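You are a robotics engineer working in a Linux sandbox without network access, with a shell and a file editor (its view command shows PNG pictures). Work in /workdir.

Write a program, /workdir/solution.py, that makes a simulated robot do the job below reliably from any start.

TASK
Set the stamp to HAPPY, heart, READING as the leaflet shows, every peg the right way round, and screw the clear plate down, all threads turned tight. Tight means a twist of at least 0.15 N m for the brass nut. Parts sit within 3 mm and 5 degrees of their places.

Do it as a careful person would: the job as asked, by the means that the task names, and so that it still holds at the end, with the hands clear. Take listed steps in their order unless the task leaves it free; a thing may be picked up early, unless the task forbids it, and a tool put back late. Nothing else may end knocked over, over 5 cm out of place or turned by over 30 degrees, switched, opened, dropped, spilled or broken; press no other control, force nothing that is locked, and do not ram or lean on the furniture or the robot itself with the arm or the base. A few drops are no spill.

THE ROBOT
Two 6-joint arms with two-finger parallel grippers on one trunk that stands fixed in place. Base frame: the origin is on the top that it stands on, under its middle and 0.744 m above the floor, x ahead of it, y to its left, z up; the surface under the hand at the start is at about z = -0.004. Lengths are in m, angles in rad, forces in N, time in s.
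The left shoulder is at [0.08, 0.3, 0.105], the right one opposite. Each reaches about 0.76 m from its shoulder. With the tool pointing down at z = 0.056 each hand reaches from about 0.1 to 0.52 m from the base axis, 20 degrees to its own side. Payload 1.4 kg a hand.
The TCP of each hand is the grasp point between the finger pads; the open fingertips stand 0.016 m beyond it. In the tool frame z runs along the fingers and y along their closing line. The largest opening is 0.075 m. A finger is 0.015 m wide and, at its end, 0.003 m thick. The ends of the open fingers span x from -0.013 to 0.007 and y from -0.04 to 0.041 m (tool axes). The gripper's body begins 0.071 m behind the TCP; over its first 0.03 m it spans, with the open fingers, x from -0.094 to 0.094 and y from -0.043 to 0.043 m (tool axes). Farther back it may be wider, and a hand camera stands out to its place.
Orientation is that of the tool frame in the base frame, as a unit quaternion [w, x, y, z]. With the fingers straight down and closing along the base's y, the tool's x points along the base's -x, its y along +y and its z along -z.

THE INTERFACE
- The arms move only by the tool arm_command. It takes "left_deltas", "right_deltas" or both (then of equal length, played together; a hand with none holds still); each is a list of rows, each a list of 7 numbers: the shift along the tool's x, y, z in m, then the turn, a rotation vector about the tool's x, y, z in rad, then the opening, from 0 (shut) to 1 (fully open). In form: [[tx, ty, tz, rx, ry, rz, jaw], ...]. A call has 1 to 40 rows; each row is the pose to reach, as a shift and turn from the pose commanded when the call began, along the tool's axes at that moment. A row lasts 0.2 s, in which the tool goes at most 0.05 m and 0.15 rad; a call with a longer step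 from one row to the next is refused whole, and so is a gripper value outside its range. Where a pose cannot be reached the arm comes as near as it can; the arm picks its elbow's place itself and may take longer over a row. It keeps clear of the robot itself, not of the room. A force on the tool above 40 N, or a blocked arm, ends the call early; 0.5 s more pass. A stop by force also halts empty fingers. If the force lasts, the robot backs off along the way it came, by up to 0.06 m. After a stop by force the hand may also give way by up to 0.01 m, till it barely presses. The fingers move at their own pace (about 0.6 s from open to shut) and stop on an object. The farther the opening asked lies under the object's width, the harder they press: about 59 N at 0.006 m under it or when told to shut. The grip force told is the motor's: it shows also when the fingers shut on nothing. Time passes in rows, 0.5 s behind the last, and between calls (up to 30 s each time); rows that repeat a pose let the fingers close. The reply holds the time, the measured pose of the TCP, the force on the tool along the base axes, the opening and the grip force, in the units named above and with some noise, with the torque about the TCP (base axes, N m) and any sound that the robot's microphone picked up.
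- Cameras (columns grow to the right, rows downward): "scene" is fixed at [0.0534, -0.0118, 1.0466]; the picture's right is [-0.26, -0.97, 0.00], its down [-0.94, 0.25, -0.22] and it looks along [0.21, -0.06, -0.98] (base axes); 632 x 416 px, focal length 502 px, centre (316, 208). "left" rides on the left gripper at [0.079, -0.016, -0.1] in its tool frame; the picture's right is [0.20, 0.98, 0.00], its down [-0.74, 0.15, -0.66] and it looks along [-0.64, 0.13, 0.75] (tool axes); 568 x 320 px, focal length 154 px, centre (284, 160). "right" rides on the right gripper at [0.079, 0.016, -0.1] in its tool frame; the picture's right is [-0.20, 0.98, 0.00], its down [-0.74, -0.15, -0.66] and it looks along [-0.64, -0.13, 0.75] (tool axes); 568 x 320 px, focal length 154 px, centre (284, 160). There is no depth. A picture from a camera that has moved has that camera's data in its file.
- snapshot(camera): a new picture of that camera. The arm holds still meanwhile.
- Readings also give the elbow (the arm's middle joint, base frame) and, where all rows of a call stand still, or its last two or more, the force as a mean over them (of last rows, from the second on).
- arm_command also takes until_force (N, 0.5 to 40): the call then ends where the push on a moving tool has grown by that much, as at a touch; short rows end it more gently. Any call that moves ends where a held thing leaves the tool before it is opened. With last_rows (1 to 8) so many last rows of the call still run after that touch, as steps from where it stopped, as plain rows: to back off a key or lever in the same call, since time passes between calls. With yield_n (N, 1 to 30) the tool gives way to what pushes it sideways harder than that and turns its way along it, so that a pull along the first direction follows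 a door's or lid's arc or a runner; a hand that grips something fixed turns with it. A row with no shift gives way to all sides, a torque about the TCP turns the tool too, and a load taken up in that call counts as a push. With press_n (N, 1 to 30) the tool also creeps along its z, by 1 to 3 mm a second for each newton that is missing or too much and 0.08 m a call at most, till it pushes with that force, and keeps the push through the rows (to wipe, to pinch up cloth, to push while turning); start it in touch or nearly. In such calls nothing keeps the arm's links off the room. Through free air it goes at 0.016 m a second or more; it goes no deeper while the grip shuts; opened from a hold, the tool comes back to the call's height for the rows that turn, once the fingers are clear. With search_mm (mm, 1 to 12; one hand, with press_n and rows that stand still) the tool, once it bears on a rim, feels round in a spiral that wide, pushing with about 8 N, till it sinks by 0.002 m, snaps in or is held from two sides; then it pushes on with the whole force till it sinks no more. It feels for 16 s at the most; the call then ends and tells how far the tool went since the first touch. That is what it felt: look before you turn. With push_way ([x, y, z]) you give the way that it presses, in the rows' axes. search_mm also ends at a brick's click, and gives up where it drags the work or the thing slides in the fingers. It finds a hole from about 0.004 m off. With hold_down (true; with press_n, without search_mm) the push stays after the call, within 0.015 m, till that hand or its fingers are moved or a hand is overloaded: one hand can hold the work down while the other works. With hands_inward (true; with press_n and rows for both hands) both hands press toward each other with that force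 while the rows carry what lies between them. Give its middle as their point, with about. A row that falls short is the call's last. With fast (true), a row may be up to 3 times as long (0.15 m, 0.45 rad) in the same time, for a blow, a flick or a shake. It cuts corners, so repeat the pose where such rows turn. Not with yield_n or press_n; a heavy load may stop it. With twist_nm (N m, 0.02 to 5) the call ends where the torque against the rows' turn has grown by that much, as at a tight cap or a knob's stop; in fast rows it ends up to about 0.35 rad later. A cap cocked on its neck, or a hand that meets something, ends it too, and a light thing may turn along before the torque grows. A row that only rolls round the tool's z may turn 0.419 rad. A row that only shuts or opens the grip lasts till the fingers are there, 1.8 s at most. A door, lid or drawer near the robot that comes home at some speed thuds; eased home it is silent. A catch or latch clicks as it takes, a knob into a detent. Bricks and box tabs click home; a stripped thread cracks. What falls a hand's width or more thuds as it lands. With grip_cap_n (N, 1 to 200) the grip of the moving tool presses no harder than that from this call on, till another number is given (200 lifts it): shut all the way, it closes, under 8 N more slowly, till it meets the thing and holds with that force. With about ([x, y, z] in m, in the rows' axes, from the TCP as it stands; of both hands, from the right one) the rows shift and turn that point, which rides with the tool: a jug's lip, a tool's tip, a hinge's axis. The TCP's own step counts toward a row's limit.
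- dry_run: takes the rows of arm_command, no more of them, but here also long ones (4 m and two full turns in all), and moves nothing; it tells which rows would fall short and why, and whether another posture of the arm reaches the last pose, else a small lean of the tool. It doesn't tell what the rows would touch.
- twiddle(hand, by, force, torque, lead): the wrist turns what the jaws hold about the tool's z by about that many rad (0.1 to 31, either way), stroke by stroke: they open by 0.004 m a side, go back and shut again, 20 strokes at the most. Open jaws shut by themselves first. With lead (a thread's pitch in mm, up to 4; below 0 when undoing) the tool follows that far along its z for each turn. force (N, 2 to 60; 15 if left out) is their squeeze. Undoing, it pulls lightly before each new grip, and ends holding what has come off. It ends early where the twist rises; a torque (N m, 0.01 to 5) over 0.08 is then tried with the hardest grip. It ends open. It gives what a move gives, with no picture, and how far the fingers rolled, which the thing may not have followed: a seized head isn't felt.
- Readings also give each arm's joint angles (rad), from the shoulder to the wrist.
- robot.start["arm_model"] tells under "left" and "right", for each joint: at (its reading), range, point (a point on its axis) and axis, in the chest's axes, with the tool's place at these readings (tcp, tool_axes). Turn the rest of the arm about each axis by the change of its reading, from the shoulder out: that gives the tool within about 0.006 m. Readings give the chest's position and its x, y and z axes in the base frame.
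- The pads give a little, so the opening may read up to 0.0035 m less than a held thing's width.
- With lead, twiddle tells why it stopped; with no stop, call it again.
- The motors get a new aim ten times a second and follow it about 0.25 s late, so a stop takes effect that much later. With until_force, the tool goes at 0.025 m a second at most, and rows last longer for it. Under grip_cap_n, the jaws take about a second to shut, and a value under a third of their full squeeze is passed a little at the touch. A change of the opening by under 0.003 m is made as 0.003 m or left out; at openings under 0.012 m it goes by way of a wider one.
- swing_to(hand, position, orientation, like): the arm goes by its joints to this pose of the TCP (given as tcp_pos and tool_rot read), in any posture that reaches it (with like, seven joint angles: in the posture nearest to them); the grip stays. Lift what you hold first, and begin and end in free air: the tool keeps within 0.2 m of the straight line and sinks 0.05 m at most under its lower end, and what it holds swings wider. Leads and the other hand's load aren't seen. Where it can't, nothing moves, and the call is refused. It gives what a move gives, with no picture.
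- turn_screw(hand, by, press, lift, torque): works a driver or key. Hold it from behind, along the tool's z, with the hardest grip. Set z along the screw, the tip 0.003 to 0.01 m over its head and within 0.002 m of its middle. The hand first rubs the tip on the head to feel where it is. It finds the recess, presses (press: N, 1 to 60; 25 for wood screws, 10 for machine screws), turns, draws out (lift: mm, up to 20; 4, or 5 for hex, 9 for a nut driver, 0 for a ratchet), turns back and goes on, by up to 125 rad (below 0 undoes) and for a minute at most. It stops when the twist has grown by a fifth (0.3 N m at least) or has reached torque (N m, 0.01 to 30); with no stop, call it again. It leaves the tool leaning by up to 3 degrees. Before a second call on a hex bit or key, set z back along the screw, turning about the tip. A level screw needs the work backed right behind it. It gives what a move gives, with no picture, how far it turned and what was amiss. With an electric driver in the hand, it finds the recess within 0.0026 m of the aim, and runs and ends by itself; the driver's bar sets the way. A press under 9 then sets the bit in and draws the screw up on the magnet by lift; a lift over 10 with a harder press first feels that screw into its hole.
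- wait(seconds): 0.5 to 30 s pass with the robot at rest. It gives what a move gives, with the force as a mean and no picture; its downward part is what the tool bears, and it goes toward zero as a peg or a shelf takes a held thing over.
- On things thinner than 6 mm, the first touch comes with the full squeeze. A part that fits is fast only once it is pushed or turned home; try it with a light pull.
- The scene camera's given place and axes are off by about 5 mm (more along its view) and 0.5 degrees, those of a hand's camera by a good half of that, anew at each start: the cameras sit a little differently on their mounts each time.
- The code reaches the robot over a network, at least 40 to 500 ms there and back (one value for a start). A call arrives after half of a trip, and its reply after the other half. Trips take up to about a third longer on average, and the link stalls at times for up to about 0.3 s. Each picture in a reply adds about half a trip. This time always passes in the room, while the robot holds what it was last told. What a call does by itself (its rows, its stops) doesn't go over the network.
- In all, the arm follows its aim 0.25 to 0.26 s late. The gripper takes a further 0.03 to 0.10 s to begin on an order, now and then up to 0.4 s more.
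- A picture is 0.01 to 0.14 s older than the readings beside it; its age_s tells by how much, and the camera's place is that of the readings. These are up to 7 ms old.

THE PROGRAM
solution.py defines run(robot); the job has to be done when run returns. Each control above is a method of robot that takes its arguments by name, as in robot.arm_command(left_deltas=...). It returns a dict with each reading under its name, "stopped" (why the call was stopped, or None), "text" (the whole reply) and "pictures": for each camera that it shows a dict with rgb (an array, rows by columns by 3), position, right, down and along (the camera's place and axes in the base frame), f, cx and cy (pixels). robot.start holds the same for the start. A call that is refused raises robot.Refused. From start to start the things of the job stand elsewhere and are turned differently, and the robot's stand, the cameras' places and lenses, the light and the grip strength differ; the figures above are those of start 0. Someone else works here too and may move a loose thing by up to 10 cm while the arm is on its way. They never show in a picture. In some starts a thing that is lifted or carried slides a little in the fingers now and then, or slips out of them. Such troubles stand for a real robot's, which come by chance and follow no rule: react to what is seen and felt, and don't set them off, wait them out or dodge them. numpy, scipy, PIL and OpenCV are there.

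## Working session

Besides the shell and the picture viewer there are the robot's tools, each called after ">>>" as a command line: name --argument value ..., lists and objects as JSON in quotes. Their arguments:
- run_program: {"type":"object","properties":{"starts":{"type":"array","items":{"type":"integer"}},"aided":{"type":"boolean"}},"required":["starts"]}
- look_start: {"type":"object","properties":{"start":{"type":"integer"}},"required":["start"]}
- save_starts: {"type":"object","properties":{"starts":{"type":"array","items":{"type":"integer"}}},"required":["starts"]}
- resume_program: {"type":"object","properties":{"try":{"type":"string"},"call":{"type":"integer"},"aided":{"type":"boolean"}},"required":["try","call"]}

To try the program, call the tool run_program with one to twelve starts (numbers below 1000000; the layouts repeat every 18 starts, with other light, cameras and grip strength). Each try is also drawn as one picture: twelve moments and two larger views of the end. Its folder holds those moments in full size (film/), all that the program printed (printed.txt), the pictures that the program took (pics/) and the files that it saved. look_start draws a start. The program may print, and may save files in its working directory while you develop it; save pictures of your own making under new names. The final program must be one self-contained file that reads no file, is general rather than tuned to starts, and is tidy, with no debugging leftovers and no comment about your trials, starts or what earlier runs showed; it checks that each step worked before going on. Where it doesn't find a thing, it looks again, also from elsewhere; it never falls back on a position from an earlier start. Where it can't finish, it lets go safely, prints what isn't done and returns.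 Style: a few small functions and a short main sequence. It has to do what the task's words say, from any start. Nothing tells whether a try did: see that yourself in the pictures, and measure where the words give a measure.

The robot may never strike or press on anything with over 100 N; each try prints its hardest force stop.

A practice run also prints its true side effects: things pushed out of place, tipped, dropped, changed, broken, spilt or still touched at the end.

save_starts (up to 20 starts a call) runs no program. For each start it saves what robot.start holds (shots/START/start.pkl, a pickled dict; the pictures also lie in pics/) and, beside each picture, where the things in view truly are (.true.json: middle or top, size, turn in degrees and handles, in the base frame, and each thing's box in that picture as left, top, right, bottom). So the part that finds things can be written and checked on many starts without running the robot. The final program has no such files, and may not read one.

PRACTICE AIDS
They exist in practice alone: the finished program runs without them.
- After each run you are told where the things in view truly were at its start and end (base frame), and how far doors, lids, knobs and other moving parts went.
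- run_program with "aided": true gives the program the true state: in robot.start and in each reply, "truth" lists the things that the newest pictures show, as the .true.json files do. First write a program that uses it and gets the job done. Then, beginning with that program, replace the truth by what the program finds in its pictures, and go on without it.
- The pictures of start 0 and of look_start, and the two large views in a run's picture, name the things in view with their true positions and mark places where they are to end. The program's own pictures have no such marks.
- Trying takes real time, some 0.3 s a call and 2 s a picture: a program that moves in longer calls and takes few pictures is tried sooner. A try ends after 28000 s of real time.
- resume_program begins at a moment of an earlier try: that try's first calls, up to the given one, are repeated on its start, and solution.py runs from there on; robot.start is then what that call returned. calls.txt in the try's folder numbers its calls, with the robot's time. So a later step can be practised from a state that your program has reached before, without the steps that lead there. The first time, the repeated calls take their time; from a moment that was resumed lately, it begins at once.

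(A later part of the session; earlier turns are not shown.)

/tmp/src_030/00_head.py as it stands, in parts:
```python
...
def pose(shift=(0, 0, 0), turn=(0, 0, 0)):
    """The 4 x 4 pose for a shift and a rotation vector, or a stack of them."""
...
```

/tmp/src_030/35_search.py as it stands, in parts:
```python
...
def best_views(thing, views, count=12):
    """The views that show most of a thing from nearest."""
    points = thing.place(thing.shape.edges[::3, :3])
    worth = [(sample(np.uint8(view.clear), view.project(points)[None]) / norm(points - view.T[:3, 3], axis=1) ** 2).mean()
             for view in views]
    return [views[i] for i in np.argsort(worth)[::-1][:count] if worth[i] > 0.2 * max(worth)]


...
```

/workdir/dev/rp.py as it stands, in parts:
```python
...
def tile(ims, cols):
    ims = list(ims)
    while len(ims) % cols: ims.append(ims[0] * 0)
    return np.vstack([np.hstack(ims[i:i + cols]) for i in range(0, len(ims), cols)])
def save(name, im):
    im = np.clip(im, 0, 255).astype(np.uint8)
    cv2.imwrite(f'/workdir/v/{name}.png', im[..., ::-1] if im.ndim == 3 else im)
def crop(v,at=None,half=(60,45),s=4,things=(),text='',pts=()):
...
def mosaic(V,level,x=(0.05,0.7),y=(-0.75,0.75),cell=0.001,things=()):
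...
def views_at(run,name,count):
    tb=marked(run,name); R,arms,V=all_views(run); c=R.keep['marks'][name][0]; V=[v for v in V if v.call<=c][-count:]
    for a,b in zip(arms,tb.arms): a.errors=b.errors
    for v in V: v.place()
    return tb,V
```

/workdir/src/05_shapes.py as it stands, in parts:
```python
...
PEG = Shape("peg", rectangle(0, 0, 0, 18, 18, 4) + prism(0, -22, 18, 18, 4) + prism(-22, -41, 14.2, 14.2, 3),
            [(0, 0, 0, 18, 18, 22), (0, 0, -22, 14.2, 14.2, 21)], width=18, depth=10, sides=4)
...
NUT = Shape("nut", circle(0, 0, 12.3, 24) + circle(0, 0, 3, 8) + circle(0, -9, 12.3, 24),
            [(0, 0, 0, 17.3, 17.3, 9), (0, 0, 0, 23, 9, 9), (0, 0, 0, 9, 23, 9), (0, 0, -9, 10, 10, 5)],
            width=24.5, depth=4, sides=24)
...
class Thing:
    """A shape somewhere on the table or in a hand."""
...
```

```bash
cd /workdir && cat src/45_plan.py src/35_search.py src/30_fit.py
```

```text
# ---------------------------------------------------------------- planning

PINCH = np.array([0.6, 0, 9.8]) * MM
SIGHT_LINE = np.linspace(PINCH, [0.079, 0, -0.1], 10)[2:]


@lru_cache
def hand_points(opening):
    return np.unique(np.vstack([wires(part, 7) for part in hand_parts(opening)]).round(4), axis=0)


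def grasp_on(shape, side, tilt):
    return shifted("z", -shape.depth) @ turned("z", side) @ turned("y", np.pi + tilt) @ pose(-PINCH)


@lru_cache
def grasps_of(shape):
    """Tool poses in a part's frame, each with a cost for its awkwardness."""
    tilts = np.radians([*range(-120, 121, 15), 38] if shape is PEG else [-40, -25, -12, 0, 12, 25] + [-70, -55, 40, 55] * (shape is NUT))
    ways = product(range(shape.sides), tilts, (0, 4 * MM), (0, 6 * MM))
    side, tilt, back, down = np.transpose([way for way in ways if not way[3] or abs(way[1]) > 0.75])
    grasps = shifted("z", -down) @ grasp_on(shape, side * 2 * np.pi / shape.sides, tilt) @ shifted("z", -back)
    return grasps, 0.1 * abs(tilt) + 40 * back + 10 * down


def opening_for(thing):
    return round(thing.size * thing.shape.width + 11 * MM, 3)


def above(tool):
    """The pose from which the tool comes down to this one."""
    return shifted("z", np.clip(0.11 - tool[..., 2, 3], 0.02, 0.047)) @ tool


def stance_costs(arm, tools, opening, relief):
    """How awkward each tool pose is; endless where it can't be reached from above without touching something."""
    slack = np.minimum(*(arm.slack(arm.joints_for(T)) for T in (tools, above(tools))))
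    costs = np.where(slack > 0.05, 2 * np.maximum(0.15 - slack, 0) + 1 + tools[:, 2, 2], np.inf)
    outline, reached = hand_points(opening), np.flatnonzero(slack > 0.05)
    for some in np.array_split(reached, len(reached) // 500 + 1):
        tips, body = (apply(tools[some], outline[(outline[:, 2] > -16 * MM) == front]) for front in (True, False))
        tight, crowded, blocked, blind = (
            (points[..., 2] < relief.at(points, within) + over * MM).any(1)
            for points, within, over in ((tips, 2, 1), (tips, 6, 1), (body, 8, 5), (apply(tools[some], SIGHT_LINE), 6, 6)))
        costs[some] += np.where(tight | blocked, np.inf, 0.3 * crowded + 0.8 * blind)
    return costs


def free_places(table, thing, relief, samples=2000):
    """Poses in which a part can be set down on flat, open ground between the racks' outer edges."""
    rests = [np.eye(4)] if thing.upright else [np.eye(4), lying(thing)]
    places, middle = [], table.area.mean(0)
    for rest, _ in product(rests, range(samples)):
        spot = middle + (DICE.choice(table.area) - middle) * [0.9, 0.7, 0] + DICE.uniform(-0.03, 0.03, 3)
        T = pose(spot * [1, 1, 0], [0, 0, DICE.uniform(-np.pi, np.pi)]) @ rest
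        hull = apply(T, thing.hull)
        rim = hull + 10 * MM * np.sign(hull - hull.mean(0))
        level = relief.at(rim, 20 if thing.shape is PEG else 10).max()
        if level < min(relief.at(rim).min() + 1.5 * MM, 10 * MM):
            places.append(shifted("z", level - hull[:, 2].min()) @ T)
    return places


def lying(part):
    """How a part that is not upright would rest on flat ground."""
    rests = turned("y", np.pi / 2 if part.shape is PEG else NUT_LEAN) @ turned("z", np.linspace(0, 2 * np.pi, part.shape.sides + 1))
    return max(rests, key=lambda rest: rest[2, :3] @ part.T[2, :3])


def spare_place(table, arm, thing, grasp):
    """The best place to set down a part that is held in this grasp."""
    relief = table.relief(without=thing)
    places = np.reshape(free_places(table, thing, relief), (-1, 4, 4))
    costs = stance_costs(arm, places @ grasp, opening_for(thing), relief) + 2 * norm(places[:, :3, 3] - table.holder.middle, axis=1)
    if not np.isfinite(costs).any():
        raise Trouble(f"there is no room for the {thing.name}")
    return places[costs.argmin()]


def grasp_costs(table, thing, places, relief):
    """How awkward it is to hold a part in each of these places, with each arm and each grasp."""
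    grasps, awkward = grasps_of(thing.shape)
    tools = places[:, None] @ grasps
    steep, costs = tools[..., 2, 2] < -0.45, np.full((len(places), len(table.arms), len(grasps)), np.inf)
    for k, arm in enumerate(table.arms):
        costs[:, k][steep] = stance_costs(arm, tools[steep], opening_for(thing), relief)
    return costs + awkward


def moves(table, thing, goals):
    """First legs of a part's ways to a goal, best first: the arm, the grasp, the place, and whether it is the last leg.

    Without goals, any place where the part stands upright will do.
    """
    relief, grasps = table.relief(without=thing), grasps_of(thing.shape)[0]
    here = np.min([grasp_costs(table, thing, thing.T[None], table.relief(thing, berth))[0] + 0.08 * (26 - berth)
                   for berth in (26, 17, 8, 0, -12)], 0)
    here += DICE.uniform(0, 0.01 + 0.3 * table.setbacks, here.shape)
    for samples, limit in (0, 1), (900, np.inf), (4000, np.inf):
        places = np.reshape([*goals, *free_places(table, thing, relief, samples)], (-1, 4, 4))
        if len(places) and here.min() < limit:
            costs, stop = grasp_costs(table, thing, places, relief), np.arange(len(places)) >= len(goals)
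            costs[stop] += norm(places[stop, :3, 3] - table.holder.middle, axis=1)[:, None, None]
            costs[~stop] += 4 * (1 + grasps[:, 2, 2])
            final = ~stop if len(goals) else places[:, 2, 2] > 0.9
            rest = np.where(final, 0, np.inf)[:, None, None]
            for _ in range(3):
                rest = np.minimum(rest, 1 + (costs + (costs + rest).min(0)).min((1, 2), keepdims=True))
            total, best = here + (costs + rest).min(0), (costs + rest).argmin(0)
            for k, g in sorted(np.argwhere(total < limit), key=lambda way: total[tuple(way)]):
                note('plan', thing.name, table.arms[k].side, 'cost', round(here[k, g], 2), round(total[k, g], 2), 'tilt', np.degrees(np.arcsin(grasps[g, 2, 0])).round(), final[best[k, g]]) #DEV
                yield table.arms[k], grasps[g], places[best[k, g]], final[best[k, g]]


def best_stroke(table, nut):
    """The arm, the first grasp and the angle for the best clockwise stroke on a nut that sits on its stud."""
    relief, strokes, step = table.relief(without=nut), [], np.pi / 30
    for arm, tilt in product(table.arms, np.radians([0, -6, 6, -12, 12, -18, 18])):
        grasps = shifted("z", 2.5 * MM) @ grasp_on(NUT, -step * np.arange(120), tilt)
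        costs = stance_costs(arm, nut.T @ grasps, opening_for(nut), relief)
        for run in np.split(np.arange(120), np.flatnonzero(~np.isfinite(costs))):
            run = run[max(2, (len(run) - 32) // 2):-1][:33]
            if len(run) > 2:
                strokes.append((np.log(len(run)) - 8 * abs(tilt), arm, grasps[run[0]], step * (len(run) - 1)))
    if not strokes:
        raise Trouble("there is no room to turn the nut")
    return max(strokes, key=lambda stroke: stroke[0] + DICE.uniform(0, 0.2 * table.setbacks))[1:]


def route(arm, end, points, relief):
    """Joint postures that lead to the end with these points of the hand well clear of everything."""
    def cost(path):
        postures = np.vstack([np.linspace(a, b, 30) for a, b in zip(path, path[1:])])
        spots = apply(arm.tool_at(postures), points)
        lack = np.clip(relief.at(spots, 16) + 0.025 - spots[..., 2], 0, 0.05).max(1)
        return lack.sum() + 0.02 * len(path) - 0.01 * (path[0][1] + path[-1][1]) + 99 * (arm.slack(postures).min() < 0.01)

    def lifted(q, lift):
        return q - np.eye(6)[1] * min(lift / norm(arm.frames(q)[-1][:2, 3]), 0.5) * (arm.tool_at(q)[2, 3] < 0.14)

    paths = [[lifted(arm.order, lift), *map(arm.tucked, via), lifted(end, lift)]
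             for via in ([], [arm.order, end]) for lift in (0.03, 0.05, 0.07, 0.1, 0.13)]
    return [*min(paths, key=cost), end]


# ---------------------------------------------------------------- searching for shapes

def slopes_of(image):
    gx, gy = (cv2.Sobel(image, cv2.CV_32F, *order, scale=0.125) for order in ((1, 0), (0, 1)))
    return [cv2.transform(a * b, np.ones((1, 3))) for a, b in ((gx, gx), (gx, gy), (gy, gy))]


def edge_field(image, grain):
    """Each pixel's edge direction, by its doubled angle; all edges well above the grain count alike."""
    xx, xy, yy = slopes_of(image)
    return np.dstack([yy - xx, -2 * xy]) / (xx + yy + 6 * grain + 6)[..., None]


def doubled(directions):
    x, y = directions[..., 0], directions[..., 1]
    return np.stack([x * x - y * y, 2 * x * y], -1) / (x * x + y * y + 1e-18)[..., None]


class EdgeMap:
    """The edges on which many views agree, at any level over a part of the table."""

    CELL = 1.25 * MM

    def __init__(self, views, low, high):
        self.low, self.size = np.array(low[:2]), np.int32(np.subtract(high, low)[:2] / self.CELL) // 2 * 2
        self.layers, self.levels, self.explained = [], {}, -1
        spots = (np.mgrid[:440, :440].T - 220) * self.CELL
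        for view in views:
            corner, height = pose([*view.T[:2, 3] + spots[0, 0], 0.02]), view.T[2, 3] - 0.02
            weight = view.from_above(np.uint8(view.clear), corner, self.CELL, 440)
            weight = np.float32(weight * height / (height ** 2 + (spots ** 2).sum(2)) ** 2)[..., None]
            field = edge_field(view.from_above(view.soft(), corner, self.CELL, 440), view.grain)
            self.layers.append((view.T[:3, 3], np.int16(20 * np.dstack([field * weight, weight]))))

    def at(self, millimetres):
        if millimetres not in self.levels:
            total = np.zeros((*self.size[::-1], 3), np.float32)
            for eye, layer in self.layers:
                scale = (eye[2] - millimetres * MM) / (eye[2] - 0.02)
                corner = (eye[:2] - self.low) / self.CELL - 220 * scale
                total += cv2.warpAffine(layer, np.c_[scale * np.eye(2), corner], self.size)
            self.levels[millimetres] = np.int8(np.rint(120 * total[..., :2] / (total[..., 2:] + 800)))
        return self.levels[millimetres] * np.float32(self.explained < (millimetres - 3) * MM) / 120

    def explain(self, things):
        """Leaves out the edges that these things account for."""
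        spots = self.low + np.mgrid[:self.size[0], :self.size[1]].T * self.CELL
        self.explained = Relief(things).at(spots, 2)[..., None]

    def find(self, shape, size, rest, count, turns):
        """The likeliest poses of a shape that rests as given, at any place and turned by up to so many turns."""
        points, along = apply(rest, size * shape.edges[:, :3]), shape.edges[:, 3:] @ rest[:3, :3].T
        into, half = blocks_of([Thing(shape, rest, size)])
        covered = (abs(apply(into, points + [0, 0, 5 * MM])) < half[:, None] + MM).all(-1).any(0)
        points, along = (part[~covered & (abs(along[:, 2]) < 0.95)] for part in (points, along))
        radius, level = norm(points[:, :2], axis=1).max(), np.median(points[:, 2]) / MM
        levels = round(level) + 3 * np.int32(np.round((points[:, 2] / MM - level) / 3))
        shrink = 2 if radius > 0.08 else 1
        cell, (columns, rows) = self.CELL * shrink, self.size // shrink
        rim, best, which = int(radius / cell) + 2, np.float32(0), 0
        fields = {level: [np.pad(cv2.resize(part, (columns, rows), interpolation=cv2.INTER_AREA), rim)
                          for part in cv2.split(self.at(level))] for level in set(levels)}
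        for angle in np.arange(0, 2 * np.pi * turns, 1.5 * cell / radius):
            score, T = np.zeros((rows, columns), np.float32), turned("z", angle)
            for (x, y, _), weights, level in zip(np.int32(apply(T, points) / cell + rim + 0.5), doubled(apply(T, along)), levels):
                for part, weight in zip(fields[level], weights):
                    cv2.scaleAdd(part[y:y + rows, x:x + columns], weight / len(points), score, score)
            best, which = np.maximum(score, best), np.where(score > best, angle, which)
        found = sorted(peaks(best, 0.1, 11), key=lambda at: -best[tuple(at)])[:count]
        first = self.low + (cell - self.CELL) / 2
        return [(best[y, x], pose([*first + np.array([x, y]) * cell, 0], [0, 0, which[y, x]]) @ rest) for y, x in found]


def best_views(thing, views, count=12):
    """The views that show most of a thing from nearest."""
    points = thing.place(thing.shape.edges[::3, :3])
    worth = [(sample(np.uint8(view.clear), view.project(points)[None]) / norm(points - view.T[:3, 3], axis=1) ** 2).mean()
             for view in views]
    return [views[i] for i in np.argsort(worth)[::-1][:count] if worth[i] > 0.2 * max(worth)]


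def agreement(thing, views, others, poses=None, blur=0):
    """How well the pictures' edges follow a thing's visible edges (up to 1), for each of some poses."""
    poses = thing.T[None] if poses is None else poses
    total, count = np.zeros(len(poses)), 0.1 * len(views) * len(thing.shape.edges) + 1
    for view in views:
        edges = thing.shape.edges[view.sees(thing.place(thing.shape.edges[:, :3]), [thing, *others])]
        if len(edges):
            pixels, ahead = (view.project(apply(poses, thing.size * edges[:, :3] + k * edges[:, 3:])) for k in (0, 1e-4))
            field = cv2.GaussianBlur(view.field, (0, 0), blur) if blur > 0.5 else view.field
            total += (sample(field, pixels) * doubled(ahead - pixels)).sum((1, 2))
            count += len(edges)
    return total / count


def hole_darkness(nut, views):
    """How much darker a nut's hole looks than the brass round it, from 0 to 1."""
    points = nut.place(np.vstack([[0, 0, -0.5 * MM], circle(0, 0, 7.5, 8)[0][:, :3]]))
    rays = [view.T[:3, 3] - points[0] for view in views]
    shades = [sample(view.rgb, view.project(points)[None])[0].sum(1) + 1
              for view, ray in zip(views, rays) if ray @ nut.T[:3, 2] > 0.45 * norm(ray)]
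    return np.clip(2 - 2 * np.median([shade[0] / shade[1:].min() for shade in shades] or 1), 0, 1)


def likeness(peg, before):
    """A measure of how much a peg's label, in another view and for each of some poses, looks as it does in this one."""
    spots = grid(*[np.linspace(-0.41, 0.41, 18) * HEAD * peg.size] * 2, 0)
    shading = np.linalg.qr(np.c_[spots + [0, 0, 1], spots[:, :2] ** 2])[0]

    def pattern(view, poses):
        shades = np.log(sample(view.white, view.project(apply(poses, spots)), cv2.INTER_CUBIC).clip(0) + 20)
        shades -= shades @ shading @ shading.T
        return shades / (norm(shades, axis=1, keepdims=True) + 1e-6)

    known = pattern(before, peg.T[None])[0]
    return lambda view, poses, _: pattern(view, poses) @ known


def search(thing, rate, rounds=8):
    """Rates many poses round the expected one, in ever narrower spreads; keeps the best and gives its rating."""
    prior = thing.prior
    steps = DICE.normal(size=(600, 6)) * prior.give[:6] * (np.arange(600) > 0)[:, None]
    for left_to_go in range(rounds - 1, -1, -1):
        score = rate(nudged(prior.T, steps, prior.axes), 1.5 * left_to_go / rounds)
        score -= 0.003 * ((steps / prior.give[:6]) ** 2).sum(1)
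        best = steps[np.argsort(-score)[:25]]
        thing.T = nudged(prior.T, best[0], prior.axes)
        steps = np.vstack([best, DICE.choice(best, 175) + 0.5 * best.std(0) * DICE.normal(size=(175, 6))])
    return score.max()


def refine(thing, views, others, reaches=(2, 1.5, 1.5), sights=()):
    """Fits a thing to the edges near it and tells how well it then agrees with them."""
    for reach in reaches:
        adjust([*sights, *(edge_sight(view, thing, others, reach) for view in views)])
    return agreement(thing, views, others)[0]


# ---------------------------------------------------------------- fitting shapes to pictures

def label_sight(peg, fit):
    """The corners of a read label, as points of the peg tied to pixels."""
    points = np.c_[SQUARE * HEAD, [0] * 4]
    turns = [np.roll(mapped(fit.H, SQUARE), k, 0) for k in range(4)]
    pixels = min(turns, key=lambda corners: norm(corners - fit.view.project(peg.place(points))))
    return fit.view, peg, np.repeat(points, 2, 0), np.repeat(pixels, 2, 0), np.tile(np.eye(2), (4, 1)) / 0.35


def edge_sight(view, thing, others, reach):
    """Points on a thing's edges, each tied to the picture's nearest edge within so many pixels."""
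    edges = thing.shape.edges[view.sees(thing.place(thing.shape.edges[:, :3]), [thing, *others])]
    if not len(edges):
        return None
    pixels = view.project(thing.place(edges[:, :3]))
    along = view.project(thing.place(edges[:, :3] + 1e-4 * edges[:, 3:])) - pixels
    along /= norm(along, axis=1, keepdims=True) + 1e-12
    across, steps, soft = along[:, ::-1] * [1, -1], np.arange(-reach - 1.5, reach + 1.6, 0.5), view.soft()
    comb = pixels[:, None] + steps[:, None] * across[:, None]
    profile = sum(sample(soft, comb + k * along[:, None], cv2.INTER_CUBIC) for k in (-1, 0, 1)) / 3
    rise = norm(profile[:, 2:] - profile[:, :-2], axis=2)
    crest = (rise[:, 1:-1] >= rise[:, 2:]) & (rise[:, 1:-1] > rise[:, :-2])
    best = np.argmax(crest * np.sqrt(rise[:, 1:-1]) * np.exp(-0.5 * (steps[2:-2] / reach) ** 2), 1)
    before, top, after = (rise[np.arange(len(edges)), best + k] for k in range(3))
    offset = steps[best + 2] + 0.25 * np.clip((before - after) / np.minimum(before - 2 * top + after, -1e-6), -1, 1)
    trust = crest.any(1) * top ** 2 / (top ** 2 + 100) / 0.4
    return view, thing, edges[:, :3], pixels + offset[:, None] * across, across * trust[:, None]


def misses(view, thing, points, pixels, across):
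    return ((view.project(thing.place(points)) - pixels) * across).sum(1)


def sight_slopes(view, thing, points, pixels, across):
    """How a sight's misses change with the thing's pose and size, the camera's pose and the arm's errors."""
    X = thing.place(points)
    seen = apply(inv(view.T), X)
    pull = np.c_[across, -(across * seen[:, :2]).sum(1) / seen[:, 2]] * view.K[0, 0] / seen[:, 2:] @ view.T[:3, :3].T
    arm, axes = X - thing.T[:3, 3], thing.prior.axes
    camera = -np.c_[pull, np.cross(X - view.T[:3, 3], pull)]
    return {Thing: np.c_[pull @ axes, np.cross(arm, pull) @ axes, (arm * pull).sum(1)], View: camera, Arm: camera @ view.slopes}


def strain(node):
    """How far an unknown stands from what is expected of it, and how far it may."""
    if isinstance(node, Arm):
        return (node.errors - USUAL_ERRORS).ravel(), ERROR_SPREAD.ravel()
    if isinstance(node, View):
        return node.slop, node.give
    prior = node.prior
    shift, turn = node.T[:3, 3] - prior.T[:3, 3], turn_of(node.T @ inv(prior.T))
    return np.r_[shift @ prior.axes, turn @ prior.axes, np.log(node.size / prior.size)], prior.give


def adjust(sights, tolerances=(2, 1.5, 1.5), free=(Thing,)):
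    """Corrects the things, the views or the arms, as told by free, until they agree with the sights."""
    sights = list(filter(None, sights))
    involved = [[node for node in (thing, view, view.arm) if isinstance(node, free)] for view, thing, *_ in sights]
    nodes = list(dict.fromkeys(node for group in involved for node in group))
    counts = [len(strain(node)[0]) for node in nodes]
    slots = dict(zip(nodes, np.split(np.arange(sum(counts)), np.cumsum(counts, dtype=int))))
    for tolerance in tolerances if sights else ():
        off, give = (np.concatenate(part) for part in zip(*map(strain, nodes)))
        A, b = np.diag(give ** -2), off / give ** 2
        for sight, group in zip(sights, involved):
            miss, slopes = misses(*sight), sight_slopes(*sight)
            J = np.hstack([slopes[type(node)] for node in group])
            weighted, slot = J.T / (1 + (miss / tolerance) ** 2), np.concatenate([slots[node] for node in group])
            A[np.ix_(slot, slot)] += weighted @ J
            b[slot] += weighted @ miss
        steps = -solve(A, b)
        for node in sorted(nodes, key=lambda node: not isinstance(node, Arm)):
            step = steps[slots[node]]
            if isinstance(node, Arm):
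                node.errors += step.reshape(5, 6)
            elif isinstance(node, View):
                node.slop += step
                node.place()
            else:
                node.T, node.size = nudged(node.T, step, node.prior.axes), node.size * np.exp(step[6])


def label_pose(fit, level=LABEL_LEVEL):
    corners = fit.view.hit(mapped(fit.H, SQUARE), level)
    return pose(corners.mean(0), [0, 0, np.angle((corners[:, :2] @ [1, 1j]) @ (SQUARE @ [1, -1j]))])


def pegs_from(fits, spread):
    """Gathers label readings into pegs; the readings of one peg vote on its name and heading."""
    pegs, sights = [], []
    spots = np.reshape([label_pose(fit)[:3, 3] for fit in fits], (-1, 3))
    names, votes = np.array([fit.name for fit in fits]), np.array([min(fit.area, 300) / fit.miss ** 2 for fit in fits])
    facing = np.exp([1j * heading(label_pose(fit)) * (1 + (fit.name in SAME_UPSIDE_DOWN)) for fit in fits])
    apart = norm(spots - spots[:, None], axis=2)
    alike = (apart < spread) & (names == names[:, None]) & (abs(facing - facing[:, None]) < 0.8)
    while votes.any():
        best = np.argmax((alike @ votes + 0.01 * votes) * (votes > 0))
        group = np.flatnonzero(alike[best] & (votes > 0))
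        votes[alike[best] | (apart[best] < 13 * MM)] = 0
        if len(group) > 1:
            pegs.append(Thing(PEG, label_pose(fits[best]), name=fits[best].name))
            sights += [label_sight(pegs[-1], fits[i]) for i in group]
    return pegs, sights
```

```bash
cd /workdir && cat dev/n.sh; echo ----; cat dev/sb.py; echo ----; cat dev/g.py; echo ----; cat dev/rp.py; echo ----; cat dev/mk.sh; echo ---; cat dev/rs.sh; echo ---; cat dev/x1.py; ls runs/031_start77
```

```text
#!/bin/bash
cat /workdir/runs/$1_*start${2:-*}/notes.txt | sed 's/  */ /g; s/\[ /[/g; s/ \]/]/g; s/\. / /g; s/\.\]/]/g; s/ [0-9]*s\]/]/; s/np.float64//g'
----
from env import *
import re
# sb.py run : the last picture before each setback
ims=[]
for d in sorted(glob.glob(f'/workdir/runs/{sys.argv[1]}_*')):
    if not os.path.exists(d+'/notes.txt'): continue
    R=Replay(os.path.basename(d)); L=open(d+'/notes.txt').read().split('\n')
    for k,l in enumerate(L):
        if 'SETBACK' in l and not re.search(sys.argv[2] if len(sys.argv)>2 else 'no hand can|would do',l):
            c=int(l[1:].split()[0]); i=max(i for i in R.files if i<c); im=cv2.imread(R.files[i])[...,::-1]
            h,w=im.shape[:2]; im=cv2.resize(im[h//2-95:h//2+25,w//2-60:w//2+60],(300,300),interpolation=cv2.INTER_CUBIC)
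            cv2.putText(im,f"{d.split('start')[1]}:{c} {l.split('SETBACK')[1][4:26]}",(2,14),0,0.5,(255,255,0),1); ims.append(im)
            print(d.split('start')[1],re.sub(r'\s+',' ',' | '.join(x.split('] ',1)[-1][:70] for x in L[k-2:k+1])),c)
save('a',tile(ims,5))
----
from env import *
# g.py run first last [halfwidth halfheight scale z overlay]
G=glances(sys.argv[1].replace(':','_start')); a=[float(x) for x in sys.argv[2:]]; a+=[0,0,36,36,4,25,1][len(a):]
ims=[crop(v,apply(v.tool,[0,0,a[5]*MM]),(a[2],a[3]),a[4],v.things if a[6] else ()) for c,v in G.items() if a[0]<=c<=a[1]]
save('a',tile(ims,min(len(ims),int(1500//ims[0].shape[1]))))
----
# offline replay helpers: exec after the solution source
import pickle,glob,json,sys,time,os,types
np.set_printoptions(precision=4, suppress=True, linewidth=200)
class End(BaseException): pass
class Replay:
    class Refused(Exception): pass
    def __init__(s,run):
        s.dir=glob.glob(f'/workdir/runs/{run}')[0]
        s.start,s.log,s.keep=pickle.load(open(s.dir+'/log.pkl','rb')); s.i=0; s.stop=10**9
        files=sorted(glob.glob(s.dir+'/pics/*.png'),key=lambda f:int(os.path.basename(f).split('_')[0]))
        s.files={}; k=len(files)-sum(n=='snapshot' for n,_,_ in s.log)
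        if 'parent' in s.keep: s.start=Replay(s.keep['parent']).start
        for i,(n,kw,r) in enumerate(s.log):
            if n=='snapshot': s.files[i]=files[k]; k+=1
    def __getattr__(s,name):
        def call(**kw):
            if s.i>=min(len(s.log),s.stop): raise End
            n,k,r=s.log[s.i]; assert n==name,(s.i,n,name)
            s.i+=1
            if isinstance(r,str): raise s.Refused(r)
            if n=='snapshot': r=dict(r,pictures={c:dict(p,rgb=np.ascontiguousarray(cv2.imread(s.files[s.i-1])[...,::-1])) for c,p in r['pictures'].items()})
            return r
        return call
def all_views(run,count=10**9):
    """arms and views of a run, without running the program's logic"""
    R=Replay(run); arms={s:Arm(R,s) for s in ('left','right')}; V=[]
    while R.i<len(R.log) and len(V)<count:
        n,kw,r=R.log[R.i]
        side=kw.get('hand') or kw.get('camera') or ('left' if 'left_deltas' in kw else 'right' if 'right_deltas' in kw else None)
        if side not in arms or n=='dry_run' or isinstance(r,str): R.i+=1
        elif n=='snapshot': V.append(arms[side].look()); V[-1].call=R.i
        else: arms[side].call(n)
    return R,list(arms.values()),V
def truth(layout):
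    T = {}
    for s in (layout % 18, layout % 18 + 18):
        for f in glob.glob(f'/workdir/shots/{s}/pics/*.true.json'):
            for t in json.load(open(f))['things']:
                if not any(n == t['name'] and np.linalg.norm(np.array(c) - t['centre']) < 0.004 for n, c in T): T[(t['name'], tuple(t['centre']))] = t
    return list(T.values())
def tile(ims, cols):
    ims = list(ims)
    while len(ims) % cols: ims.append(ims[0] * 0)
    return np.vstack([np.hstack(ims[i:i + cols]) for i in range(0, len(ims), cols)])
def save(name, im):
    im = np.clip(im, 0, 255).astype(np.uint8)
    cv2.imwrite(f'/workdir/v/{name}.png', im[..., ::-1] if im.ndim == 3 else im)
def crop(v,at=None,half=(60,45),s=4,things=(),text='',pts=()):
    c=np.round(v.project(at)) if at is not None and len(at)==3 else np.array(at if at is not None else (284,110))
    o=c-half; M=np.array([[s,0,-s*o[0]],[0,s,-s*o[1]]],float)
    im=cv2.warpAffine(v.rgb,M,(int(2*half[0]*s),int(2*half[1]*s)),flags=cv2.INTER_CUBIC)
    for t in things:
        P=t.place(t.shape.edges[:,:3]); P=P[v.sees(P,things)]
        for u in (v.project(P)-o)*s: cv2.circle(im,tuple(np.int32(np.clip(u,-99,9999).round())),1,(0,255,255),-1)
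    for p in pts: cv2.circle(im,tuple(np.int32(np.clip((v.project(p)-o)*s,-99,9999).round())),2,(255,0,255),-1)
    cv2.putText(im,text or str(getattr(v,'call','')),(2,12),0,0.45,(255,255,0),1)
    return im
SURVEYS=sorted((os.path.basename(d) for d in glob.glob('/workdir/runs/00[679]_*')+glob.glob('/workdir/runs/010_*')),key=lambda r:int(r.split('start')[1])%18)
def surveyed(run):
    R,arms,V=all_views(run,54); f=f'/workdir/cache/{run}.pkl'
    if not os.path.exists(f):
        fx,pegs=calibrate(V,grid([.1,.55],[-.65,.65],0)); area=work_area(*fx[1:])
        pickle.dump((area,[a.errors for a in arms],[v.slop for v in V],[[(t.T,t.size,t.name) for t in g] for g in (fx,pegs)],
                     [[{k:x for k,x in vars(l).items() if k!='view'} for l in v.labels] for v in V]),open(f,'wb'))
    area,E,S,(fx,pg),L=pickle.load(open(f,'rb'))
    for a,e in zip(arms,E): a.errors=e
    for v,s,l in zip(V,S,L): v.slop=s; v.place(); v.__dict__['labels']=[SimpleNamespace(view=v,**d) for d in l]
    return arms,V,area,[Thing(s,T,k) for s,(T,k,n) in zip((HOLDER,*RACKS),fx[:1]+sorted([(T@turned("z",np.pi*(T[1,0]>0)),k,n) for T,k,n in fx[1:]],key=lambda f:-f[0][1,3]))],[Thing(PEG,T,fx[0][1],n) for T,k,n in pg]
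def standing(run):
    arms,V,area,fx,lp=surveyed(run); k=fx[0].size; f=f'/workdir/cache/{run}_pegs.pkl'
    if not os.path.exists(f):
        E=EdgeMap(V,area.min(0),area.max(0)); P=[]
        for s,T in sorted((c for lv in (0,MAT_TOP) for c in E.find(PEG,k,shifted('z',(lv+PEG_LENGTH)*k),30,0.5)),key=lambda c:-c[0]):
            if s>0.55 and all(gap(T,p.T)[0]>0.015 for p in P): P.append(Thing(PEG,T,k))
        for p in P:
            p.expect(p.T,[0.003,0.003,0.003,0.01,0.01,0.2]); refine(p,best_views(p,V),fx+P)
        pickle.dump([p.T for p in P],open(f,'wb'))
    return arms,V,area,fx,[Thing(PEG,T,k) for T in pickle.load(open(f,'rb'))]
def named(run,P,fx):
    """true names and headings of found standing pegs (None where not known)"""
    L=int(run.split('start')[1]); out=[None]*len(P)
    T=[t for t in truth(L) if 'peg' in t['name']]; C=np.array([t['centre'][:2] for t in T]); X=np.array([p.T[:2,3] for p in P])
    for side in (0,1):
        mine=np.flatnonzero((X[:,1]>fx[0].T[1,3])==side)
        d=max((c-x for c in C for x in X[mine] if norm(c-x)<0.03),key=lambda d:np.exp(-(cdist(X[mine]+d,C).min(1)/0.006)**2).sum())
        for i in mine:
            e=norm(C-X[i]-d,axis=1)
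            if e.min()<0.013: t=T[e.argmin()]; out[i]=('heart' if 'heart' in t['name'] else t['name'].split()[1].upper(),t)
    return out
def mosaic(V,level,x=(0.05,0.7),y=(-0.75,0.75),cell=0.001,things=()):
    P=np.dstack([*np.meshgrid(np.arange(x[1],x[0],-cell),np.arange(y[1],y[0],-cell),indexing='ij')]); sh=P.shape[:2]
    P=np.c_[P.reshape(-1,2),[level]*(sh[0]*sh[1])]; S=0;W=1e-9
    for v in V:
        u=v.project(P).reshape(*sh,2); w=(sample(np.uint8(v.clear),u)/norm(P-v.T[:3,3],axis=1).reshape(sh)**8)[...,None]
        S=S+w*sample(v.rgb,u); W=W+w
    im=np.uint8(S/W)
    for t in things:
        for p in t.place(t.shape.edges[:,:3]): cv2.circle(im,(int((y[1]-p[1])/cell),int((x[1]-p[0])/cell)),1,(0,255,255),-1)
    return im
NOTES=[]
def note(*a): NOTES.append(' '.join(map(str,a)))
def tabled(run,fresh=False):
    arms,V,area,fx,lp=surveyed(run); tb=Table(arms); tb.area=area; tb.things=fx; f=f'/workdir/cache/{run}_map.pkl'; tb.size=fx[0].size
    SH=[HOLDER,*RACKS,LEAFLET,PEG,PLATE,NUT]
    if fresh or not os.path.exists(f):
        tb.map(V); pickle.dump([dict(vars(t),shape=SH.index(t.shape)) for t in tb.things],open(f,'wb'))
    tb.things=[]
    for d in pickle.load(open(f,'rb')): t=Thing(SH[d.pop('shape')],d['T']); vars(t).update(d); tb.things.append(t)
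    return tb,V
def glances(run):
    """the views of a run's glances, with the things as then believed"""
    R,arms,V=all_views(run); out={}; SH={s.name:s for s in (HOLDER,LEAFLET,PEG,PLATE,NUT)}
    for v in V:
        if v.call in R.keep['views']:
            v.T,v.tool,th,h=R.keep['views'][v.call]; v.things=[Thing([HOLDER,*RACKS,LEAFLET,PEG,PLATE,NUT,holder_shape([])][s] if isinstance(s,int) else SH.get(s) or RACKS[i-1],T,k,n) for i,(s,T,k,n) in enumerate(th)]
            v.held=None if h is None else v.things[h]; out[v.call]=v
    return out
def marked(run,name):
    R=Replay(run); A,area,T=pickle.loads(R.keep['marks'][name][1]); arms=[]; SH=[HOLDER,*RACKS,LEAFLET,PEG,PLATE,NUT,holder_shape([])]
    for d in A: a=Arm.__new__(Arm); vars(a).update(d,robot=R,reply=R.start); arms.append(a)
    tb=Table(arms); tb.area=area
    for d in T: t=Thing(SH[d.pop('shape')],d['T']); vars(t).update(d); tb.things.append(t)
    tb.size=tb.holder.size; return tb
def views_at(run,name,count):
    tb=marked(run,name); R,arms,V=all_views(run); c=R.keep['marks'][name][0]; V=[v for v in V if v.call<=c][-count:]
    for a,b in zip(arms,tb.arms): a.errors=b.errors
    for v in V: v.place()
    return tb,V
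----
#!/bin/bash
# mk.sh [extra files] : build solution.py with the dev hook
cd /workdir; cat src/*.py "$@" dev/hook.py > solution.py; python3 -m py_compile solution.py
---
#!/bin/bash
# rs.sh run mark file : build a solution that resumes at a mark
cd /workdir; python3 - $1 $2 <<'PY'
import pickle,sys,glob
n,b=pickle.load(open(glob.glob('runs/'+sys.argv[1].replace(':','_*start'))[0]+'/log.pkl','rb'))[2]['marks'][sys.argv[2]]
import base64; open('/tmp/blob.py','w').write(f'import base64\nPARENT={sys.argv[1].replace(":","_start")!r}\nBLOB=base64.b64decode({base64.b64encode(b)!r})\n'); print('call',n)
PY
dev/mk.sh dev/x1.py /tmp/blob.py $3
---
SH=[HOLDER,*RACKS,LEAFLET,PEG,PLATE,NUT]
def shape_no(s): return SH.index(s) if s in SH else 0
def mark(table,name):
    KEEP.setdefault('marks',{})[name]=(len(TAP.log),_pickle.dumps(([{k:v for k,v in vars(a).items() if k not in('robot','reply','lookouts')} for a in table.arms],table.area,[dict(vars(t),shape=shape_no(t.shape)) for t in table.things]))); note('MARK',name)
def restore(robot,blob):
    KEEP['parent']=PARENT
    A,area,T=_pickle.loads(blob); arms=[]
    for d in A: a=Arm.__new__(Arm); vars(a).update(d,robot=robot,reply=robot.start); arms.append(a); a.call('wait',seconds=0.5)
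    table=Table(arms); table.area=area
    for d in T: t=Thing(SH[d.pop('shape')],d['T']); vars(t).update(d); table.things.append(t)
    table.size=table.holder.size; hands=[Hand(table,a) for a in arms]
    for h in hands: h.aim=None if norm(h.arm.order-h.arm.parked)<0.05 else h.arm.tool
    return table,hands
calls.txt
film
film.png
log.pkl
notes.txt
pics
printed.txt
solution.py
```

```bash
cd /workdir && dev/n.sh 031 77 | grep -n -A60 'MARK plate' | cut -c1-170 | head -120; cat runs/031_start77/printed.txt | tail -20
```

```text
282:[437] MARK plate
283-[437] plan nut right cost 0.0 0.13 tilt 0.0 True
284-[444] see nut [0.74, 0.7] [-0.1 -0.1] 0.0
285-[444] miss [-1.3 -0 -0.3 1.2 1.4 4.8] slop [-0.8 -0.4 0 0.4 -0.6 3]
286-[446] see nut [0.59, 0.55] [-0.1 -0.1] 0.0
287-[446] miss [-0.3 0.2 0.8 -0.1 -1.5 -2.3] slop [-1.5 -0.1 -0 0.6 -1.6 3.1]
288-[447] grip 0.0224 0.022491753617440415 35.3
289-[453] see holder [0.63, 0.59] [0.1 -0.3] 0.2
290-[453] miss [-0.7 3.1 -4.9 -10.8 10.1 10] slop [0.6 5.1 -1.4 -8.4 3.9 16.3]
291-[453] held 0.44 [-1 -0.4 0.1] [-0 2 -1] 0.0224
292-[455] see holder [0.67, 0.63] [-0.1 -0.1] 0.1
293-[455] miss [-0.7 -1.1 1.7 2.8 3.4 -0.2] slop [1.9 2.3 -1.9 -4.2 7.2 8]
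294-[455] held 0.42 [-1 0.2 0.1] [-0 2 -0] 0.0224
295-[457] see holder [0.66, 0.62] [-0.1 -0] 0.1
296-[457] miss [0.9 -1.1 7.2 11.4 -13.9 0.7] slop [1.4 2.3 -1.7 -3.3 4.6 10.9]
297-[457] held 0.37 [-1 0.2 0.1] [1 4 -1] 0.0224
298-[457] PECK nut 0 [-1.8 0.6] -0.8 [-0.7 0.9 0] [-0.5, 0.3, -0.3]
299-[459] see holder [0.66, 0.62] [-0 -0] 0.0
300-[459] miss [-0.7 -2.1 -0.1 -2.2 2.7 0.6] slop [1.5 2.4 -2.2 -5.4 6.5 11.4]
301-[459] held 0.42 [-0.7 -0.3 0.1] [1 3 -1] 0.0224
302-[461] see holder [0.66, 0.62] [-0 -0] 0.1
303-[461] miss [1 1 7.1 14.9 -12.7 4.8] slop [0.7 3.2 -1.5 -2.5 5 14]
304-[461] held 0.33 [-0.7 0.1 0.1] [0 4 1] 0.0224
305-[461] PECK nut 1 [-1.4 -1.6] -0.9 [-0.9 0.7 0.3] [-3.3, -3.3, 1.2]
306-[463] see holder [0.65, 0.61] [0 -0.1] 0.0
307-[463] miss [-0.8 -0.3 -0.5 3.8 1.8 2] slop [0.3 3.3 -2.1 -3.5 8 12]
308-[463] held 0.36 [-1.2 -0.2 -0] [-0 3 0] 0.0224
309-[465] see holder [0.67, 0.64] [-0 0] 0.0
310-[465] miss [1.6 0.5 7.2 10.1 -12.7 1.4] slop [0.8 2.7 -1.8 -2 6.1 11.5]
311-[465] held 0.44 [-0.7 0.4 0.1] [-0 0 -1] 0.0224
312-[465] PECK nut 2 [-2.2 -1] -1.0 [-0.7 0.5 0.1] [-0.1, -0.2, 2.1]
313-[467] see holder [0.65, 0.61] [0.1 -0.3] 0.3
314-[467] miss [-0.2 -0.1 -0.6 0.7 2.5 1.7] slop [0.4 3.7 -1.9 -4 7.4 13.6]
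315-[467] held 0.4 [-1.1 0.4 0.1] [-1 2 0] 0.0224
316-[469] see holder [0.65, 0.61] [-0.1 -0.1] 0.1
317-[469] miss [2 -0.5 7 12 -12.7 -2] slop [1.2 1.3 -2.1 -0.5 7.6 7.5]
318-[469] held 0.44 [-0.9 0.3 0.1] [-0 2 0] 0.0224
319-[469] PECK nut 3 [-1.9 0.5] -1.0 [-0.8 0.7 -0.2] [0.5, 1.1, 3.0]
320-[471] see holder [0.67, 0.63] [-0 -0] 0.1
321-[471] miss [0.8 -1.1 0.3 0.6 0.1 -5.6] slop [1.7 1 -2.3 -2.7 8.4 7.1]
322-[471] held 0.44 [-0.9 0.2 0.1] [-1 1 2] 0.0224
323-[473] see holder [0.65, 0.61] [-0 -0.2] 0.0
324-[473] miss [1.2 -0.2 7.1 9.4 -13.4 -2.4] slop [0.9 1.5 -1.9 -0.9 6.8 9.3]
325-[473] held 0.44 [-0.9 0 0.1] [-1 3 2] 0.0224
326-[473] PECK nut 4 [-3.9 -0.9] -0.9 [-0.6 0.8 -0.2] [-0.1, 0.1, 2.4]
327-[475] see holder [0.65, 0.62] [-0 -0.1] 0.1
328-[475] miss [0.8 -0.9 1 1.9 -0.9 -3.5] slop [0.3 1.9 -1.7 -2.5 7.7 8.9]
329-[475] held 0.42 [-1.2 -0.4 0.1] [-0 3 -1] 0.0224
330-[477] see holder [0.66, 0.62] [0.1 -0.1] 0.1
331-[477] miss [0.9 -0.3 0.4 5.9 -3.6 3.8] slop [0.4 2.2 -1.7 -0.1 4.7 13.4]
332-[477] held 0.56 [-0.6 0.2 0] [0 4 2] 0.0224
333-[477] PECK nut 5 [0.4 -0.2] -7.6 [-0.4 0.2 0.1] [-1.3, -1.0, -2.2]
334-[481] see nut [0.51, 0.47] [-0.3 0.2] 0.0
335-[481] miss [2.4 0 4.3 9.3 -3 0.5] slop [3 0.2 -2.1 0.1 9.8 8.2]
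336-[481] plan nut right cost 0.17 0.33 tilt 0.0 True
337-[486] see nut [0.75, 0.71] [0.1 -0] 0.0
338-[486] miss [-1.2 1.3 -0.4 -0.6 1.8 2.7] slop [-0.8 0.5 0.1 0.5 -0.9 0.4]
339-[488] see nut [0.5, 0.48] [-0.1 0.1] 0.0
340-[488] miss [-1.2 -0.4 -1.1 0.4 0.8 0.1] slop [-1.2 0.5 -0 -0.5 -2.4 2.1]
341-[489] grip 0.0221 0.02249175363956615 34.9
342-[492] TEXT stopped in row 9 (right hand): the held thing left the tool; the commanded pose is now the measured one
Setback: the right arm was stopped: stopped in row 9 (right hand): the held thing left the tool; the commanded pose is now the measured one.
Setback: a nut was not found.
Setback: a nut was not found.
Setback: a nut was not found.
Setback: a nut was not found.
Setback: a nut was not found.
Setback: a nut was not found.
Setback: a nut was not found.
Setback: a nut was not found.
Not done: screwing the nuts down.
```

View /workdir/runs/031_start77/film.png

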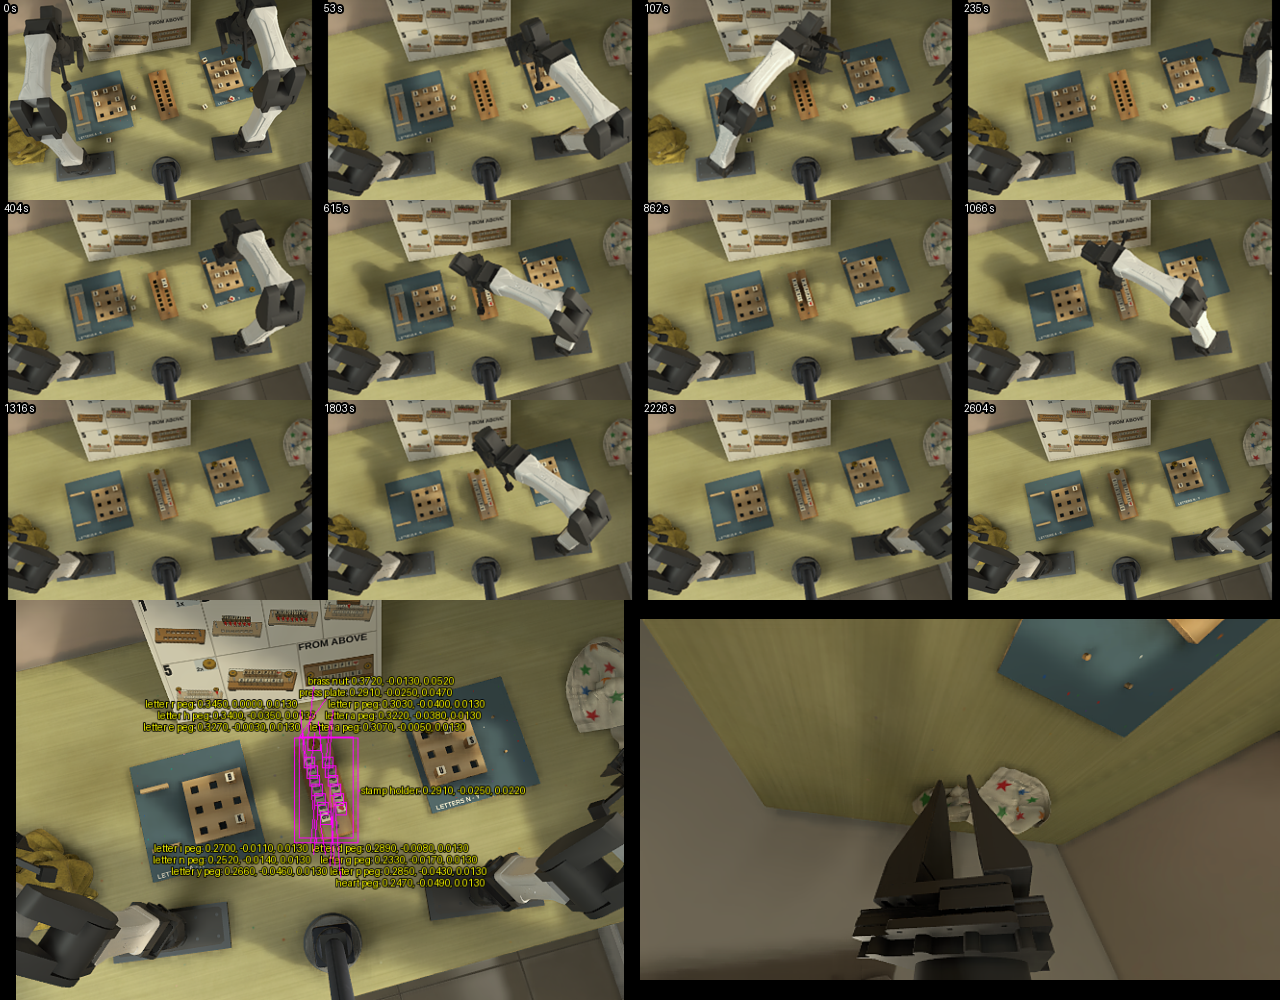

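```bash
cd /workdir/dev && cat env.py; cat f9.py | head -30; ./n.sh 031 77 | tail -32 | cut -c1-150; cat > h1.py <<'E'
from env import *
tb,V=views_at('031_start77','survey1',58)
r=tb.things[2]; print(r.T[:3,3],tb.size)
x,y=r.T[:2,3]
m=mosaic(V,0.025,(x-0.12,x+0.12),(y-0.12,y+0.12),0.0004,[t for t in tb.things if t.shape is PEG])
save('a',m)
E
python3 h1.py
```

```text
import os; os.environ['OMP_NUM_THREADS']=os.environ['OPENBLAS_NUM_THREADS']='1'
import glob
for _f in sorted(glob.glob('/workdir/src/*.py'))+['/workdir/dev/rp.py']: exec(compile(open(_f).read(),_f,'exec'))
from env import *
for run,name,sel in ('030_start71','survey1','nut'),('030_start63','survey0','G'),('030_start61','survey0','N'),('030_start68','survey0','P'):
    tb=marked(run,name); t=tb.loose(NUT)[0] if sel=='nut' else next(p for p in tb.all(PEG) if p.name==sel and not p.upright)
    for i in range(4):
        try: arm,g,T,last=next(moves(tb,t,tb.seats(88.5,0,48,24) if sel=='nut' else []))
        except StopIteration: print('XXX'); break
        print(NOTES[-1],(t.T@g)[:3,2].round(2),T[:3,3].round(3),T[2,2].round(2)); t.T=T
        if last: break
[873] SETBACK a nut was not found
[958] rejected peg 0.31 [0.2547 0.1637 0.0441]
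[958] rejected plate 0.23 [0.083 0.2137 0.0711]
[958] rejected peg 0.42 [0.2358 -0.2325 0.0144]
[958] MARK survey5
[958] SETBACK a nut was not found
[1043] rejected peg 0.33 [0.3077 -0.2611 0.0442]
[1043] rejected plate 0.33 [0.3295 0.3122 0.0292]
[1043] rejected nut 0.4 [0.218 0.4712 0.0209]
[1043] rejected peg 0.33 [0.2246 0.4536 0.0151]
[1082] rejected peg 0.32 [0.3077 -0.2611 0.0442]
[1082] rejected plate 0.42 [0.4904 0.2022 0.0633]
[1082] rejected nut 0.35 [0.153 0.4422 0.0088]
[1082] rejected peg 0.43 [0.4261 -0.5359 0.0131]
[1082] MARK survey6
[1082] SETBACK a nut was not found
[1167] rejected peg 0.28 [0.3758 -0.3116 0.0444]
[1167] rejected plate 0.34 [0.0563 0.2253 0.0439]
[1167] rejected nut 0.52 [0.2259 0.4741 0.003]
[1167] rejected peg 0.36 [0.2378 -0.2837 0.0122]
[1208] rejected peg 0.28 [0.3756 -0.3116 0.0445]
[1208] rejected plate 0.41 [0.1732 0.4676 0.0401]
[1208] rejected nut 0.32 [0.1551 0.4414 0.0116]
[1208] rejected peg 0.42 [0.1074 0.1984 0.0082]
[1208] MARK survey7
[1208] SETBACK a nut was not found
[1292] rejected peg 0.34 [0.2554 0.1642 0.0449]
[1292] rejected plate 0.33 [0.335 0.309 0.0273]
[1292] rejected peg 0.32 [0.3565 -0.2038 0.0232]
[1292] MARK survey8
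[1292] SETBACK a nut was not found
[1294] cpu 416 rss 364
[ 0.3525 -0.2753  0.0157] 0.9180307616149048
```

View /workdir/v/a.png

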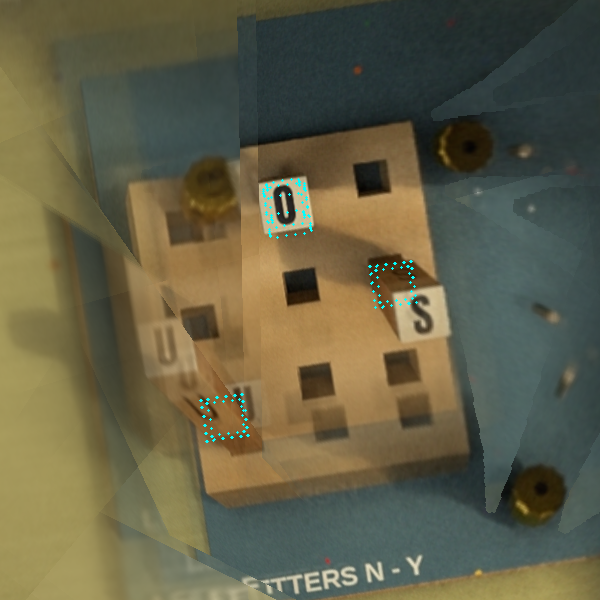

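```bash
cd /workdir/dev && cat > h1.py <<'E'
from env import *
tb,V=views_at('031_start77','survey1',58)
V=[v for v in V if v.call>492]
t=Thing(NUT,pose([0.397,-0.238,0.03]),tb.size)
B=best_views(t,V,8)
save('a',tile([crop(v,t.T[:3,3],(30,30),6) for v in B],4))
E
python3 h1.py; cat /workdir/runs/031_start77/calls.txt | tail -3
```

```text
1292 2576.4 s arm_command
1293 2602.5 s arm_command
1294 2603.5 s arm_command
```

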